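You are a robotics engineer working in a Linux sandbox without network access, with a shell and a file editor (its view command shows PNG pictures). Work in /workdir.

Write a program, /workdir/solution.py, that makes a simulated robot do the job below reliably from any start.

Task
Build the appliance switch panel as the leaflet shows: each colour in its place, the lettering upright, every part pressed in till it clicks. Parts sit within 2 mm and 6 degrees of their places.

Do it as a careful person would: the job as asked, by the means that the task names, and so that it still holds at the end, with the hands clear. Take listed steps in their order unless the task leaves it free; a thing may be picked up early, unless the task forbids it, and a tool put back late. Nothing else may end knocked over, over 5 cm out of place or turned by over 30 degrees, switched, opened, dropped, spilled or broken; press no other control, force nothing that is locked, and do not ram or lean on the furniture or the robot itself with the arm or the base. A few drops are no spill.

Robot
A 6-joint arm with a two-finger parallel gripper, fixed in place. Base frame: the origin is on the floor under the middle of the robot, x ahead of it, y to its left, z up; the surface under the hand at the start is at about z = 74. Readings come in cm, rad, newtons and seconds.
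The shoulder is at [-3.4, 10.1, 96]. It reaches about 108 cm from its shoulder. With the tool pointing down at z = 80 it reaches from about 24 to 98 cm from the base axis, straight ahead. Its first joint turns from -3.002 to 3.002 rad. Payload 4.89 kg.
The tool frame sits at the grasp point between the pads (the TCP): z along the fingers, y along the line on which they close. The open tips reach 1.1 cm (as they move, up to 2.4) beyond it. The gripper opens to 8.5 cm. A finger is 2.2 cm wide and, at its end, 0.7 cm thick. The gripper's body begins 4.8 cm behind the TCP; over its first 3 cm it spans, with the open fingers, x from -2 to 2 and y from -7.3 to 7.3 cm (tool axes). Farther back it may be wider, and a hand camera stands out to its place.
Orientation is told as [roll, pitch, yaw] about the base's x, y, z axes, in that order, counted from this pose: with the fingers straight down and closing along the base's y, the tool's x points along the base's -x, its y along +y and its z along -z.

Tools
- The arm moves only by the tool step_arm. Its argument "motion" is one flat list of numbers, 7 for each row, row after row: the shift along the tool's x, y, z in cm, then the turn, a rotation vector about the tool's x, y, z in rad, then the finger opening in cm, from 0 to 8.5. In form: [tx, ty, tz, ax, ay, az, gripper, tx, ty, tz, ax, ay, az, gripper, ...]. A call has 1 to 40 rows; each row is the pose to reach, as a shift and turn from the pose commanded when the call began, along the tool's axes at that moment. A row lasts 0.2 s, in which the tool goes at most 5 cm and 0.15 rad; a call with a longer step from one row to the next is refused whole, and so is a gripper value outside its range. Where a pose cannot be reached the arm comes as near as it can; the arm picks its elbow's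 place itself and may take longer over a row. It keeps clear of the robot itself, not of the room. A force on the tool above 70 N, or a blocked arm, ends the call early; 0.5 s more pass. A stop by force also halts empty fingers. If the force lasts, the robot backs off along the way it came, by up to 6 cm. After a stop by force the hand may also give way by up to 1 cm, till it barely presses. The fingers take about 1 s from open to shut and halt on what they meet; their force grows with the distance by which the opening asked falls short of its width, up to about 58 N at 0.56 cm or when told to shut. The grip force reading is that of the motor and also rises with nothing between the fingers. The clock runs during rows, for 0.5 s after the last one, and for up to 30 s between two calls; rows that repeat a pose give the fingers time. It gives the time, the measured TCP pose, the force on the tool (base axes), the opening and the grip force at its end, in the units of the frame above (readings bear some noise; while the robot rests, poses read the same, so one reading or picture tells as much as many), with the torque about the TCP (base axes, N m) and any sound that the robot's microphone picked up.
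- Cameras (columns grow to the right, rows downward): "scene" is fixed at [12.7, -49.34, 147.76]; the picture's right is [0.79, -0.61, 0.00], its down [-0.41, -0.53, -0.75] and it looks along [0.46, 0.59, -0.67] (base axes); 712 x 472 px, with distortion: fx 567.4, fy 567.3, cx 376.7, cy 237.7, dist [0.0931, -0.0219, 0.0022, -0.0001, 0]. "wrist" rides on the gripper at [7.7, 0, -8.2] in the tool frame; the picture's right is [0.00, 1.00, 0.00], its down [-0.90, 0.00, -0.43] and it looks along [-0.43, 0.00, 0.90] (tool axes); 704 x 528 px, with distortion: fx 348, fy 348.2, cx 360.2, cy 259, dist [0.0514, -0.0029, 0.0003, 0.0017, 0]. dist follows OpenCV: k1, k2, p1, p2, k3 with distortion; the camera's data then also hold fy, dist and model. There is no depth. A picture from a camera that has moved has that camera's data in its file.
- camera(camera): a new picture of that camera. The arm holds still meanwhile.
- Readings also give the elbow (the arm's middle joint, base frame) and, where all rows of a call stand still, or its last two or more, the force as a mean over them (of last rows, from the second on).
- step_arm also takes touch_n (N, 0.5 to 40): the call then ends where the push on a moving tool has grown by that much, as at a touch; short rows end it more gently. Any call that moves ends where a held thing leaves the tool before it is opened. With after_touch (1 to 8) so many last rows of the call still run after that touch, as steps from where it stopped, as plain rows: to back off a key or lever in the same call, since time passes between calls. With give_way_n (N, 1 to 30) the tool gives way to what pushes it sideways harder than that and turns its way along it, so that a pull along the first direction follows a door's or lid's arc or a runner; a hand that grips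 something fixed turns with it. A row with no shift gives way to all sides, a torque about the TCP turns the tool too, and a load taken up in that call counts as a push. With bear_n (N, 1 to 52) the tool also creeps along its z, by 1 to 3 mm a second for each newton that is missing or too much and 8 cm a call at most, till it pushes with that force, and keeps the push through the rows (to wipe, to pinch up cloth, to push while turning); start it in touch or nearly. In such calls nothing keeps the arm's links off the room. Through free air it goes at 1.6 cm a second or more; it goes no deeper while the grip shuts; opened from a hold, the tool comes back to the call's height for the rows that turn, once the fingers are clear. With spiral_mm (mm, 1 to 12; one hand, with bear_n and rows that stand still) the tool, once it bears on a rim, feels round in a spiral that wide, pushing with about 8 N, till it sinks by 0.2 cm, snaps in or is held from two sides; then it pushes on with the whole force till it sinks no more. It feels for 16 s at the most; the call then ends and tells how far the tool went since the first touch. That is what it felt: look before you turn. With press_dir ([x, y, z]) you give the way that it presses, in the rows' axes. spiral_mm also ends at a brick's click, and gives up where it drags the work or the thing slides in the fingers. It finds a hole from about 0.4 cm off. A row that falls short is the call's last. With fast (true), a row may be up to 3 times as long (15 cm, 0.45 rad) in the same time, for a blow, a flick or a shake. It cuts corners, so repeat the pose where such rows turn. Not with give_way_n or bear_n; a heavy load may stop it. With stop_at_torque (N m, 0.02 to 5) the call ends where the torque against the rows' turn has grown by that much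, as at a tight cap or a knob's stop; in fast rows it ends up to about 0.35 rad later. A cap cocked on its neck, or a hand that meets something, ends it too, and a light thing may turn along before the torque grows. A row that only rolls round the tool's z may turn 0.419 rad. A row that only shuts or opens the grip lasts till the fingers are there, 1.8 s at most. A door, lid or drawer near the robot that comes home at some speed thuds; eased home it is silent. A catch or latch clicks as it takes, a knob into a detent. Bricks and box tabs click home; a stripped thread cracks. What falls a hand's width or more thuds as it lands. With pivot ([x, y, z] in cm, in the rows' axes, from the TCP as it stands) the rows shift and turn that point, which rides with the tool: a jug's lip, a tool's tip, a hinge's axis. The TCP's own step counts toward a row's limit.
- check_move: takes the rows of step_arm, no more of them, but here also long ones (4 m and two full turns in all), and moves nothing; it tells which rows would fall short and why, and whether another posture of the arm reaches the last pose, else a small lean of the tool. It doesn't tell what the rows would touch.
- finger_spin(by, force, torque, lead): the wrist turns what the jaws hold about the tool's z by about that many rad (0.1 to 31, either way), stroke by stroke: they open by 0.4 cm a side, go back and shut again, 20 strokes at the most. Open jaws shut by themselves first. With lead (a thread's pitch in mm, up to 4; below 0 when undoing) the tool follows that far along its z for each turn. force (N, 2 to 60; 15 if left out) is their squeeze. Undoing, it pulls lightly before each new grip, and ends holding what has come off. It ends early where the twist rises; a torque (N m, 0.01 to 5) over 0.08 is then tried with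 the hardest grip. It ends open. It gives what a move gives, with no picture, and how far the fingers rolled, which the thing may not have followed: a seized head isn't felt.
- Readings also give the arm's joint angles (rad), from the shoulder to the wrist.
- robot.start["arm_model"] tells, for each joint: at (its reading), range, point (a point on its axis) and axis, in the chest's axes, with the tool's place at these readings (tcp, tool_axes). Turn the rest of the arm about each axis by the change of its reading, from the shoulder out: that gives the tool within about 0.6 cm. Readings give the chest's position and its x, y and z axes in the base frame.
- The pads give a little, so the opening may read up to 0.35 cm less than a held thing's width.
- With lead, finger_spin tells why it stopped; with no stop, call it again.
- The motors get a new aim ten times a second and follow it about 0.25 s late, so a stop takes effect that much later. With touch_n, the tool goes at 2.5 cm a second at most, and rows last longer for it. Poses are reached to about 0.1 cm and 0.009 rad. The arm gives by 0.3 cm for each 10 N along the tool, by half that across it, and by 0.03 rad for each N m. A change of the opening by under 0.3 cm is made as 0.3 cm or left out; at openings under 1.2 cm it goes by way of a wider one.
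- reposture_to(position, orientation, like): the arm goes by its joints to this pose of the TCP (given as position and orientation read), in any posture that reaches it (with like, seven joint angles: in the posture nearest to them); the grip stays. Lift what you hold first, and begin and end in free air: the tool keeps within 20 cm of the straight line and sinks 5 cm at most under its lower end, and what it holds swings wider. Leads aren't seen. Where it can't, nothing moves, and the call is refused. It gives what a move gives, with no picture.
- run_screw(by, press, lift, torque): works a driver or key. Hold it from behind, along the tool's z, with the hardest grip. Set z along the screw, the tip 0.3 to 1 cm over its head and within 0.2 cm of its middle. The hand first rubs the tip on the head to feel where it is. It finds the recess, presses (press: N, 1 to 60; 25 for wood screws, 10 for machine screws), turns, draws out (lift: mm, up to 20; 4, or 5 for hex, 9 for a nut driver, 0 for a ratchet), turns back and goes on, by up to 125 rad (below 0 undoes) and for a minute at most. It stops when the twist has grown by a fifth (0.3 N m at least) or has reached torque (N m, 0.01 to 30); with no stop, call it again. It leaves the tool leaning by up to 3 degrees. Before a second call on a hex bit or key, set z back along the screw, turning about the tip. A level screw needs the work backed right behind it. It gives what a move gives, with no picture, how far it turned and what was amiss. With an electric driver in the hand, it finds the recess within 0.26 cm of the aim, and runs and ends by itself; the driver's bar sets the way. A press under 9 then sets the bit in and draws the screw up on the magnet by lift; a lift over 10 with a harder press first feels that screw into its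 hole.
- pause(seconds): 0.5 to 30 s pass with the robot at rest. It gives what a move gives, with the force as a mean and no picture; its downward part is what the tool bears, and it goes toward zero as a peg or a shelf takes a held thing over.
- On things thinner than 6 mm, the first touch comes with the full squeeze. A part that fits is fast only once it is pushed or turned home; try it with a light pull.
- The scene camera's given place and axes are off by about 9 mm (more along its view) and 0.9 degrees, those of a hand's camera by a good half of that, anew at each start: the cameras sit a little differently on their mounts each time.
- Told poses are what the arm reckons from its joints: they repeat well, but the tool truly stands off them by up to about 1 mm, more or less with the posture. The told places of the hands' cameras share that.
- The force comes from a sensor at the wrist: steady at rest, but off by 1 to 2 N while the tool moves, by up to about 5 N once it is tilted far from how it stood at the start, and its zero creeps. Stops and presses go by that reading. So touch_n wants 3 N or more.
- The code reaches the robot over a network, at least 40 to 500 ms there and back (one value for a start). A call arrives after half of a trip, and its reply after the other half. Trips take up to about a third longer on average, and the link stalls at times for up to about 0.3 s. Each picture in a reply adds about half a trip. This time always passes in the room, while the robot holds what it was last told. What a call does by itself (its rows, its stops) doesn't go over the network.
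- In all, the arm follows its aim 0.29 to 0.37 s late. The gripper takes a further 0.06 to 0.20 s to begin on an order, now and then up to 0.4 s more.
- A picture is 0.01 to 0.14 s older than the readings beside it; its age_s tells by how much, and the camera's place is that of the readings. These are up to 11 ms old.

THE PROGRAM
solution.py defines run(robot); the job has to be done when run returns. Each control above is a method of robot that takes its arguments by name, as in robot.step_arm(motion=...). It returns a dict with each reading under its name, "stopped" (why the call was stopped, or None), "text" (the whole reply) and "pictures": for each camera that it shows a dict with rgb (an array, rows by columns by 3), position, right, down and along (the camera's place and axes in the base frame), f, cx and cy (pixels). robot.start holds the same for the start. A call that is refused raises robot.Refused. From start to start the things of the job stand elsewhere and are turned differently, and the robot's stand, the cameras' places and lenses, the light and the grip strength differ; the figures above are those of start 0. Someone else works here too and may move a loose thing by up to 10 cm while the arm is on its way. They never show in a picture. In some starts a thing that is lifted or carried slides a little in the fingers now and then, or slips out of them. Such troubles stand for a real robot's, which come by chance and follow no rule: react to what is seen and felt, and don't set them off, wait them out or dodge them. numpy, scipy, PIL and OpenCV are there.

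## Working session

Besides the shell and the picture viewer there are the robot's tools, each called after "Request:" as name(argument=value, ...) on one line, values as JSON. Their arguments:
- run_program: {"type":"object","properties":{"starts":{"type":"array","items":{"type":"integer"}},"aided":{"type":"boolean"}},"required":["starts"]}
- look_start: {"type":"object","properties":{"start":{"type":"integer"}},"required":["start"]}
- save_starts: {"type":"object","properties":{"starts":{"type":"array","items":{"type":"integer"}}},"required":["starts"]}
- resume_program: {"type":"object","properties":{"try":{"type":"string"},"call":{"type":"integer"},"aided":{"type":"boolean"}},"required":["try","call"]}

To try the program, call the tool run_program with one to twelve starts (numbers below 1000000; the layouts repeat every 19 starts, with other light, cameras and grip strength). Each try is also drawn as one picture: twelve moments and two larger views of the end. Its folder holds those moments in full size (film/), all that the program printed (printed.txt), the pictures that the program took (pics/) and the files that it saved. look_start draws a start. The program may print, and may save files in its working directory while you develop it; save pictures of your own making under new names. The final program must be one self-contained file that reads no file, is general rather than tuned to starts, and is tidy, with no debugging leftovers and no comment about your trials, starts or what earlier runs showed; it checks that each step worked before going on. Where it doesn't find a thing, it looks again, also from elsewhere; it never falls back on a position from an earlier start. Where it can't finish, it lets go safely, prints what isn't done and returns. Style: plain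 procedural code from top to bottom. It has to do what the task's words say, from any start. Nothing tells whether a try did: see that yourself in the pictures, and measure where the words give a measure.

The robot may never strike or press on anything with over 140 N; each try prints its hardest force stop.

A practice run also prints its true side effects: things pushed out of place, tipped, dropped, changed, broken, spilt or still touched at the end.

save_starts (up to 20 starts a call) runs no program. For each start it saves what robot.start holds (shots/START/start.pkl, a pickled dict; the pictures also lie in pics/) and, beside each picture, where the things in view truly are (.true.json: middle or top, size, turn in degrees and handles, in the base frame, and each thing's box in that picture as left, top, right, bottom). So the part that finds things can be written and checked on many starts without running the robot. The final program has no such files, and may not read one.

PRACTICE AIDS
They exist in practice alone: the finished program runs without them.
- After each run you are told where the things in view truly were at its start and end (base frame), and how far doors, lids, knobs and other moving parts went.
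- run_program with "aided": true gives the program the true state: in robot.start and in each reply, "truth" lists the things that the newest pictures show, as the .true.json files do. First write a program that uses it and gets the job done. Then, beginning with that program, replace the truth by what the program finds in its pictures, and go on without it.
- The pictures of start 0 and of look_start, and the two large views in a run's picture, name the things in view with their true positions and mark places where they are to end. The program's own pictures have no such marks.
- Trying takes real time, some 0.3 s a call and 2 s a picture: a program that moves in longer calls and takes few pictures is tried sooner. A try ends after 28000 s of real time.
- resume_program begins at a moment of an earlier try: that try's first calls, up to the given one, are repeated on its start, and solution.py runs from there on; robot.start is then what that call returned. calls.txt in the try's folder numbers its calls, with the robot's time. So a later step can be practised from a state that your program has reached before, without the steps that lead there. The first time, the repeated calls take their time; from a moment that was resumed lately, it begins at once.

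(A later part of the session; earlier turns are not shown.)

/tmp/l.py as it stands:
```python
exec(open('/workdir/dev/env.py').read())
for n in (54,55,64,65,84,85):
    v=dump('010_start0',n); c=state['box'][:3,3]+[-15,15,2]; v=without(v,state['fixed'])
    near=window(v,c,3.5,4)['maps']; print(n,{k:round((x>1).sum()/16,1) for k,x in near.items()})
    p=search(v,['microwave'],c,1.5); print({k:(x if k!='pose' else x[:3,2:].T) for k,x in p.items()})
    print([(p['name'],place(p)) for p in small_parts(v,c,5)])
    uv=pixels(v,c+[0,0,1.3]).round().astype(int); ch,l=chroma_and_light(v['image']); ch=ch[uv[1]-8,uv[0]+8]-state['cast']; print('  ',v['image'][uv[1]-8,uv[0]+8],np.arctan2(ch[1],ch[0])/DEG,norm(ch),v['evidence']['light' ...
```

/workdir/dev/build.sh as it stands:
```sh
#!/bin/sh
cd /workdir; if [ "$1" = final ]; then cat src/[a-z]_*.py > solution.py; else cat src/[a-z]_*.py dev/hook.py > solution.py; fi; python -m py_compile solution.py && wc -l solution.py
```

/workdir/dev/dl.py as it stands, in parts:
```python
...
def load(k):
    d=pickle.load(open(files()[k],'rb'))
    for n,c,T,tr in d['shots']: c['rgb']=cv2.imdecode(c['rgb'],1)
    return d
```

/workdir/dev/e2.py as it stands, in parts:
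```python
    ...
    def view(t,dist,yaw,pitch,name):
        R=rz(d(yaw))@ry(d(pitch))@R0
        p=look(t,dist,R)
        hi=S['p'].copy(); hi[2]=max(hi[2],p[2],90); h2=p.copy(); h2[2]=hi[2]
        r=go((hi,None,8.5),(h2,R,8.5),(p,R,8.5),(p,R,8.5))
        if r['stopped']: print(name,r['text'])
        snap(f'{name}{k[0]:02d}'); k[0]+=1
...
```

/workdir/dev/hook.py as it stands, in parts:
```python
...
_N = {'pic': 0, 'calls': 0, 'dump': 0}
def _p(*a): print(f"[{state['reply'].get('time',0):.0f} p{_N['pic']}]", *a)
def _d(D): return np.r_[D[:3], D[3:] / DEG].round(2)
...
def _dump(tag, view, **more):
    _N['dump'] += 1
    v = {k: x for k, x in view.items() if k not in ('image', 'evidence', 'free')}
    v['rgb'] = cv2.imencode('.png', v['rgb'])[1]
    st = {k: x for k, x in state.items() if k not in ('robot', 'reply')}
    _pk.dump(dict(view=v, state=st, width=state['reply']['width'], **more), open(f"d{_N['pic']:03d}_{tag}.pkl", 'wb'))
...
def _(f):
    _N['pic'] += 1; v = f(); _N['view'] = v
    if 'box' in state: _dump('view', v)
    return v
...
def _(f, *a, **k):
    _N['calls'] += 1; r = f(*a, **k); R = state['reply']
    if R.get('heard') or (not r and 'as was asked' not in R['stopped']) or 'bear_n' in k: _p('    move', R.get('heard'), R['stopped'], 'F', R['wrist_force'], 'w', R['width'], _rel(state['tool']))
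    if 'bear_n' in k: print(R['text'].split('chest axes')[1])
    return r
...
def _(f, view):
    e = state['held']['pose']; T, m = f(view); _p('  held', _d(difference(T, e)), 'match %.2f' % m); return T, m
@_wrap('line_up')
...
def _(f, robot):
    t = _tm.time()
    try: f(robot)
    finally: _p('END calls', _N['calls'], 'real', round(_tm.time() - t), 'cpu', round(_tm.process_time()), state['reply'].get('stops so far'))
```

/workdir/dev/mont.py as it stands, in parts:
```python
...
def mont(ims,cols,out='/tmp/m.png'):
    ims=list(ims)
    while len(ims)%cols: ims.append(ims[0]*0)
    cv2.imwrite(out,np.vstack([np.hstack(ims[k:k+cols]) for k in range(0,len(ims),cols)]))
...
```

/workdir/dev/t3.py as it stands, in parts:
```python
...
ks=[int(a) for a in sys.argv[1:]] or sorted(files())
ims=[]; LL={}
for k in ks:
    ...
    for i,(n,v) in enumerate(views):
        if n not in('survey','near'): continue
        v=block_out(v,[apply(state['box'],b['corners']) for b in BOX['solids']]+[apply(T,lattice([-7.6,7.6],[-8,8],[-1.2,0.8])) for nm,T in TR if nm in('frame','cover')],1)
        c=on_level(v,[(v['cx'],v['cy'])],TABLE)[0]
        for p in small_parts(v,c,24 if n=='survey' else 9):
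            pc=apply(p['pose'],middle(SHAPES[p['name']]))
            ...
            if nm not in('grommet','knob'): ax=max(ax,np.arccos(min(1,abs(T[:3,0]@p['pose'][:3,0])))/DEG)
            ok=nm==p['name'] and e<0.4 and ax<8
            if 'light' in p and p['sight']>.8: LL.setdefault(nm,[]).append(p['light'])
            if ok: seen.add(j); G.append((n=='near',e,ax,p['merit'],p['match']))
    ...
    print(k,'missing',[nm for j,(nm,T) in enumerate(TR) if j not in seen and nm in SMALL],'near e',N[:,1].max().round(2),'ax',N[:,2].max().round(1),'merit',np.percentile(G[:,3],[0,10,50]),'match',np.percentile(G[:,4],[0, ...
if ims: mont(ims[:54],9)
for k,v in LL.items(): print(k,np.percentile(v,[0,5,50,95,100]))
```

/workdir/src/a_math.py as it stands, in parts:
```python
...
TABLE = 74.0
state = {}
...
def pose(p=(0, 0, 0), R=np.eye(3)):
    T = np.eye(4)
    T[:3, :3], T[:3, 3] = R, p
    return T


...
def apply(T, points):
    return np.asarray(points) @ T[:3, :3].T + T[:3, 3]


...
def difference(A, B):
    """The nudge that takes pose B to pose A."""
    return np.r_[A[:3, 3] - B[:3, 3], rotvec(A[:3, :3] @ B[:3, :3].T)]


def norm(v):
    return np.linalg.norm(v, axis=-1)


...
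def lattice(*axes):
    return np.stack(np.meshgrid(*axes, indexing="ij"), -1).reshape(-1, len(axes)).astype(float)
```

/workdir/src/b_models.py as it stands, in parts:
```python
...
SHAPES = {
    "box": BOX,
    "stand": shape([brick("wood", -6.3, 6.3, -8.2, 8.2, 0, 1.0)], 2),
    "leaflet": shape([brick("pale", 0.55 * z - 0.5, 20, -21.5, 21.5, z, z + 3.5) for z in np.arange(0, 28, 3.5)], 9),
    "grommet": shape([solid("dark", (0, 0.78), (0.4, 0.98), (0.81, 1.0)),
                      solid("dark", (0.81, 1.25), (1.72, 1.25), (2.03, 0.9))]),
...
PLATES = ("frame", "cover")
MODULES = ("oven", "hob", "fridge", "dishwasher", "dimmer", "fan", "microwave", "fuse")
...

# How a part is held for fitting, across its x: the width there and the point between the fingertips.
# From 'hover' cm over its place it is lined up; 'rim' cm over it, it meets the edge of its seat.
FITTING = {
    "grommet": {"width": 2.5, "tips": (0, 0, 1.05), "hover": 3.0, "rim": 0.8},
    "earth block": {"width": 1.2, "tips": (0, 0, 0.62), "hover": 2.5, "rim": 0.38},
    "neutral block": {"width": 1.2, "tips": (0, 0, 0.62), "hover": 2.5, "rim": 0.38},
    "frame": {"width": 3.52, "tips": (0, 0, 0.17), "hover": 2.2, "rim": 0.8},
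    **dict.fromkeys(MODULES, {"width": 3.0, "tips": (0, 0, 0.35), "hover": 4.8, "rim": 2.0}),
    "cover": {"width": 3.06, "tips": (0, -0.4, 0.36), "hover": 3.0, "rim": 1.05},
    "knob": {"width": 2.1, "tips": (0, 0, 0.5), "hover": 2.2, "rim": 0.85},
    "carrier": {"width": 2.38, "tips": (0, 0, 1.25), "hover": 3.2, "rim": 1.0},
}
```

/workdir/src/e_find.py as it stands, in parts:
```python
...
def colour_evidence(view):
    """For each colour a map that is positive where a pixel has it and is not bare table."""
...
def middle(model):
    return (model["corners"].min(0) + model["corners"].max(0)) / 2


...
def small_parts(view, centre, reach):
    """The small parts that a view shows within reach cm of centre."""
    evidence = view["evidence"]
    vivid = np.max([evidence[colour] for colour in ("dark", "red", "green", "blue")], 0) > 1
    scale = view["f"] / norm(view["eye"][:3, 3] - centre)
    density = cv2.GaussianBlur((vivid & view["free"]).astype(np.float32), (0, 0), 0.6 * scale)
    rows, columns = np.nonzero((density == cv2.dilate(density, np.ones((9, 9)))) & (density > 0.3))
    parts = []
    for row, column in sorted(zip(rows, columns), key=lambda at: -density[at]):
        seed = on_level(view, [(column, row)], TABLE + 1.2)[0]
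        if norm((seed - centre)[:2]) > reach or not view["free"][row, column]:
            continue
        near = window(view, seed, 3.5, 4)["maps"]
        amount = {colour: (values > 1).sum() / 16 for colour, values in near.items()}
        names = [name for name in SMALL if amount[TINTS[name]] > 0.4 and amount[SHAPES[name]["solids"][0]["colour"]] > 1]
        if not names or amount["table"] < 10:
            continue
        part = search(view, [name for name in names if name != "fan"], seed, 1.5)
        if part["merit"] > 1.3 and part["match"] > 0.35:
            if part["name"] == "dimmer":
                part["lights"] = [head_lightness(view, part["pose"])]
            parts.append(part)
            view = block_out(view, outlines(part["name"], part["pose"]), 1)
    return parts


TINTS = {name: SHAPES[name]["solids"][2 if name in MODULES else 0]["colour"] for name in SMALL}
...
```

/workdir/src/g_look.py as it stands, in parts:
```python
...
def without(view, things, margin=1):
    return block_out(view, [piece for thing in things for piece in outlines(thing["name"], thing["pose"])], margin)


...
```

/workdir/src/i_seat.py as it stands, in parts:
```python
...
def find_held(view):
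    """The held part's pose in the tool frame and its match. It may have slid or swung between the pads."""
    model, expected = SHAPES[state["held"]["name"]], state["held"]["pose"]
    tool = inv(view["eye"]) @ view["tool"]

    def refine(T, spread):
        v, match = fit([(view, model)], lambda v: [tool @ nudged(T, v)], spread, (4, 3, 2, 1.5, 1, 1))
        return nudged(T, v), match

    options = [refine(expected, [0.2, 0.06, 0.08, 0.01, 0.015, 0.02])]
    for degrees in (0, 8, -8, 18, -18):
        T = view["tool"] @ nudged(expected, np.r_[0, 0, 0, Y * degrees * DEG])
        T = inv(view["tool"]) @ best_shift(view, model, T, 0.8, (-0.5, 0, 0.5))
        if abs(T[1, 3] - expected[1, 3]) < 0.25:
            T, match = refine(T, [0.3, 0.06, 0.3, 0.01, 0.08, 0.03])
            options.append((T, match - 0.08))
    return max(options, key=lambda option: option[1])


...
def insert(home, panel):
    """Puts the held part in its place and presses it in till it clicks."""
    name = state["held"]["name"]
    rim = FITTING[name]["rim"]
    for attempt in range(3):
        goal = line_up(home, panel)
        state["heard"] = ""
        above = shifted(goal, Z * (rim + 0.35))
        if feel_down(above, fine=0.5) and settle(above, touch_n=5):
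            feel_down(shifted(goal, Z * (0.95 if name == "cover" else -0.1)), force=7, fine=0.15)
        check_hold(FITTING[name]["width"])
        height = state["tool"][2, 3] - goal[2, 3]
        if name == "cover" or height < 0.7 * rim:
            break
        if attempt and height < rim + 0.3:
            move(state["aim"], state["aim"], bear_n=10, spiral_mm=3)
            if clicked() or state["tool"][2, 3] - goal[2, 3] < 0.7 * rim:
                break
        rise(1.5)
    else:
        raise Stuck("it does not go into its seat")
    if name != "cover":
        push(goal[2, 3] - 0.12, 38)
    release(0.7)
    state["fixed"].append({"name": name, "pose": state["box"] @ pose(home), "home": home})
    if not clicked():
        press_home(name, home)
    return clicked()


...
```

```bash
cd /workdir; python - <<'E'
s=open('src/e_find.py').read()
s=s.replace('''    evidence = view["evidence"]
    vivid = np.max([evidence[colour] for colour in ("dark", "red", "green", "blue")], 0) > 1
''','''    vivid = np.max([view["evidence"][colour] for colour in set(TINTS.values())], 0) > 1
''')
s=s.replace('''amount[TINTS[name]] > 0.4 and amount[SHAPES[name]["solids"][0]["colour"]] > 1]''','''amount[TINTS[name]] > (0.4 if name in MODULES else 1)
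                 and (name not in MODULES or amount["dark"] + amount["hole"] > 1.5)]''')
open('src/e_find.py','w').write(s)
s=open('dev/t3.py').read()
s=s.replace("        if n not in('survey','near'): continue\n","        if n not in('survey','near'): continue\n        v['evidence']=colour_evidence(v); v=without(v,[dict(name='leaflet',pose=LEAF[k])]+[dict(name=nm,pose=T) for nm,T in TR if nm in PLATES]+[dict(name='stand',pose=pose([*T[:2,3],TABLE])) for nm,T in TR if nm in PLATES])\n")
s=s.replace("+[apply(T,lattice([-7.6,7.6],[-8,8],[-1.2,0.8])) for nm,T in TR if nm in('frame','cover')]","")
s=s.replace("ims=[]; LL={}","ims=[]; LL={}; LEAF=pickle.load(open('/workdir/dev/leaf.pkl','rb'))")
s=s.replace("ok=nm==p['name'] and","ok=nm.replace('fan','dimmer')==p['name'] and").replace("'light' in p","'lights' in p").replace("p['light']","p['lights'][0]").replace("24 if n=='survey' else 9","26 if n=='survey' else 11")
s=s.replace("if ims: mont(ims[:54],9)","if ims: mont(ims[:24],6,'/tmp/m%d.png'%ks[0])")
open('dev/t3.py','w').write(s)
E
export OMP_NUM_THREADS=1 OPENBLAS_NUM_THREADS=1; (python dev/t3.py 1 2 3 4 5 6 7 8 9 10 > /tmp/c.txt 2>&1 &  python dev/t3.py 11 12 13 14 15 16 17 18 19 > /tmp/k.txt 2>&1; wait); cat /tmp/c.txt /tmp/k.txt | cut -c1-170; python /tmp/l.py | grep "^\["
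```

```text
1 missing [] near e 0.12 ax 2.3 merit [1.943 2.127 2.967] match [0.643 0.731 0.824] 12.0
2 missing [] near e 0.1 ax 2.2 merit [2.336 2.48  3.024] match [0.662 0.727 0.832] 14.3
3 missing [] near e 0.13 ax 2.8 merit [2.198 2.516 3.044] match [0.6   0.722 0.834] 13.6
  BAD 0 4 14 survey fuse truth fuse e 0.86 ax 1 merit 3.12 match 0.71 sight 0.75
4 missing [] near e 0.16 ax 2.5 merit [2.118 2.4   3.027] match [0.636 0.721 0.816] 11.8
5 missing [] near e 0.23 ax 2.3 merit [2.133 2.335 3.004] match [0.586 0.713 0.818] 15.3
6 missing [] near e 0.13 ax 2.2 merit [1.632 2.296 2.974] match [0.572 0.659 0.783] 13.4
7 missing [] near e 0.12 ax 2.2 merit [2.313 2.632 3.038] match [0.561 0.708 0.81 ] 11.8
8 missing [] near e 0.19 ax 2.5 merit [2.367 2.517 2.996] match [0.664 0.745 0.829] 11.6
9 missing [] near e 0.27 ax 2.4 merit [2.599 2.774 3.198] match [0.569 0.738 0.803] 12.0
10 missing [] near e 0.15 ax 2.7 merit [1.859 2.449 2.875] match [0.625 0.753 0.862] 12.7
fan [0.007 0.018 0.103 0.215 0.257]
dimmer [0.4   0.425 0.5   0.535 0.542]
11 missing [] near e 0.13 ax 2.2 merit [2.039 2.477 2.901] match [0.621 0.703 0.81 ] 13.6
  BAD 0 12 12 survey earth block truth earth block e 0.71 ax 0 merit 2.46 match 0.70 sight 1.00
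12 missing [] near e 0.23 ax 2.5 merit [1.87  2.449 2.97 ] match [0.727 0.752 0.834] 11.8
13 missing [] near e 0.14 ax 2.7 merit [2.057 2.266 2.961] match [0.608 0.651 0.735] 11.8
14 missing [] near e 0.21 ax 2.7 merit [1.883 2.32  2.847] match [0.706 0.731 0.816] 11.6
15 missing [] near e 0.15 ax 2.6 merit [2.056 2.577 2.959] match [0.62  0.721 0.81 ] 16.3
16 missing [] near e 0.16 ax 2.3 merit [1.817 2.548 2.965] match [0.6   0.705 0.804] 13.7
17 missing [] near e 0.22 ax 2.6 merit [1.903 2.38  2.921] match [0.577 0.737 0.835] 14.6
18 missing [] near e 0.18 ax 2.1 merit [2.038 2.408 2.864] match [0.663 0.719 0.815] 11.6
19 missing [] near e 0.19 ax 2.1 merit [2.238 2.581 3.044] match [0.625 0.727 0.779] 15.5
fan [0.058 0.084 0.164 0.252 0.311]
dimmer [0.408 0.459 0.5   0.546 0.584]
[('microwave', array([47.37 , 26.107, 75.7  ]))]
[('microwave', array([47.399, 26.174, 75.7  ]))]
[('microwave', array([47.411, 26.092, 75.7  ]))]
[('microwave', array([47.374, 26.172, 75.7  ]))]
[('microwave', array([47.393, 26.107, 75.7  ]))]
[('microwave', array([47.367, 26.205, 75.7  ]))]
```

```bash
cd /workdir; python - <<'E'
s=open('src/b_models.py').read()
a=s.index('# How a part is held')
s=s[:a]+'''# How a part is held for fitting, across its x: the width there and the point between the fingertips.
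# Then heights over its place: where it is lined up, where it would meet the rim of its seat, and
# below which it is inside that seat.
FITTING = {
    "grommet": {"width": 2.5, "tips": (0, 0, 1.05), "hover": 3.0, "rim": 0.8, "inside": 0.55},
    "earth block": {"width": 1.2, "tips": (0, 0, 0.62), "hover": 2.5, "rim": 0.4, "inside": 0.26},
    "neutral block": {"width": 1.2, "tips": (0, 0, 0.62), "hover": 2.5, "rim": 0.4, "inside": 0.26},
    "frame": {"width": 3.52, "tips": (0, 0, 0.17), "hover": 2.2, "rim": 0.8, "inside": 0.6},
    **dict.fromkeys(MODULES, {"width": 3.0, "tips": (0, 0, 0.35), "hover": 4.8, "rim": 2.0, "inside": 1.72}),
    "cover": {"width": 3.06, "tips": (0, -0.4, 0.4), "hover": 2.8, "rim": 0.9, "inside": 0.6},
    "knob": {"width": 2.1, "tips": (0, 0, 0.5), "hover": 2.2, "rim": 0.85, "inside": 0.55},
    "carrier": {"width": 2.38, "tips": (0, 0, 1.2), "hover": 3.2, "rim": 1.0, "inside": 0.75},
}


'''
open('src/b_models.py','w').write(s)
s=open('src/i_seat.py').read()
s=s.replace('rim = FITTING[name]["rim"]','rim, inside = FITTING[name]["rim"], FITTING[name]["inside"]').replace('0.7 * rim','inside').replace('(0.95 if name','(0.85 if name')
s=s.replace('[0.2, 0.06, 0.08, 0.01, 0.015, 0.02]','[0.12, 0.06, 0.08, 0.01, 0.01, 0.02]').replace('match - 0.08','match - 0.15')
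open('src/i_seat.py','w').write(s)
s=open('dev/hook.py').read()
s=s.replace('''_p('  held', _d(difference(T, e)), 'match %.2f' % m); return T, m''','''c = apply(view['tool'] @ T, middle(SHAPES[state['held']['name']])); tr = sorted(_N.get('truth') or [], key=lambda t: norm(t['centre'] - c))[:1]
    _p('  held', _d(difference(T, e)), 'match %.2f' % m, [(view['tool'][:3, :3].T @ (t['centre'] - c), t['yaw'], t['tilt']) for t in tr]); return T, m''')
s=s.replace('''    t = _tm.time()
''','''    t = _tm.time()
    class R:
        def __getattr__(self, k): return getattr(robot, k)
        def camera(self, **k):
            r = robot.camera(**k); _N['truth'] = r.get('truth'); return r
''').replace('try: f(robot)','try: f(R())')
s=s.replace("if 'bear_n' in k: print(R['text'].split('chest axes')[1])","").replace("if R.get('heard') or (","if R.get('heard') not in (None, 'snap') or (")
s=s.replace("_dump('view', v)","_dump('view', v, truth=_N.get('truth'))")
s=s.replace('''    finally: _p('END''','''    finally: print('.\\n' * 900); _p('END''')
open('dev/hook.py','w').write(s)
E
dev/build.sh; df -h /workdir | tail -1; du -sh runs/010_start0
```

```text
1538 solution.py
/dev/vda        252G  2.4G   79G   3% /
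97M	runs/010_start0
```

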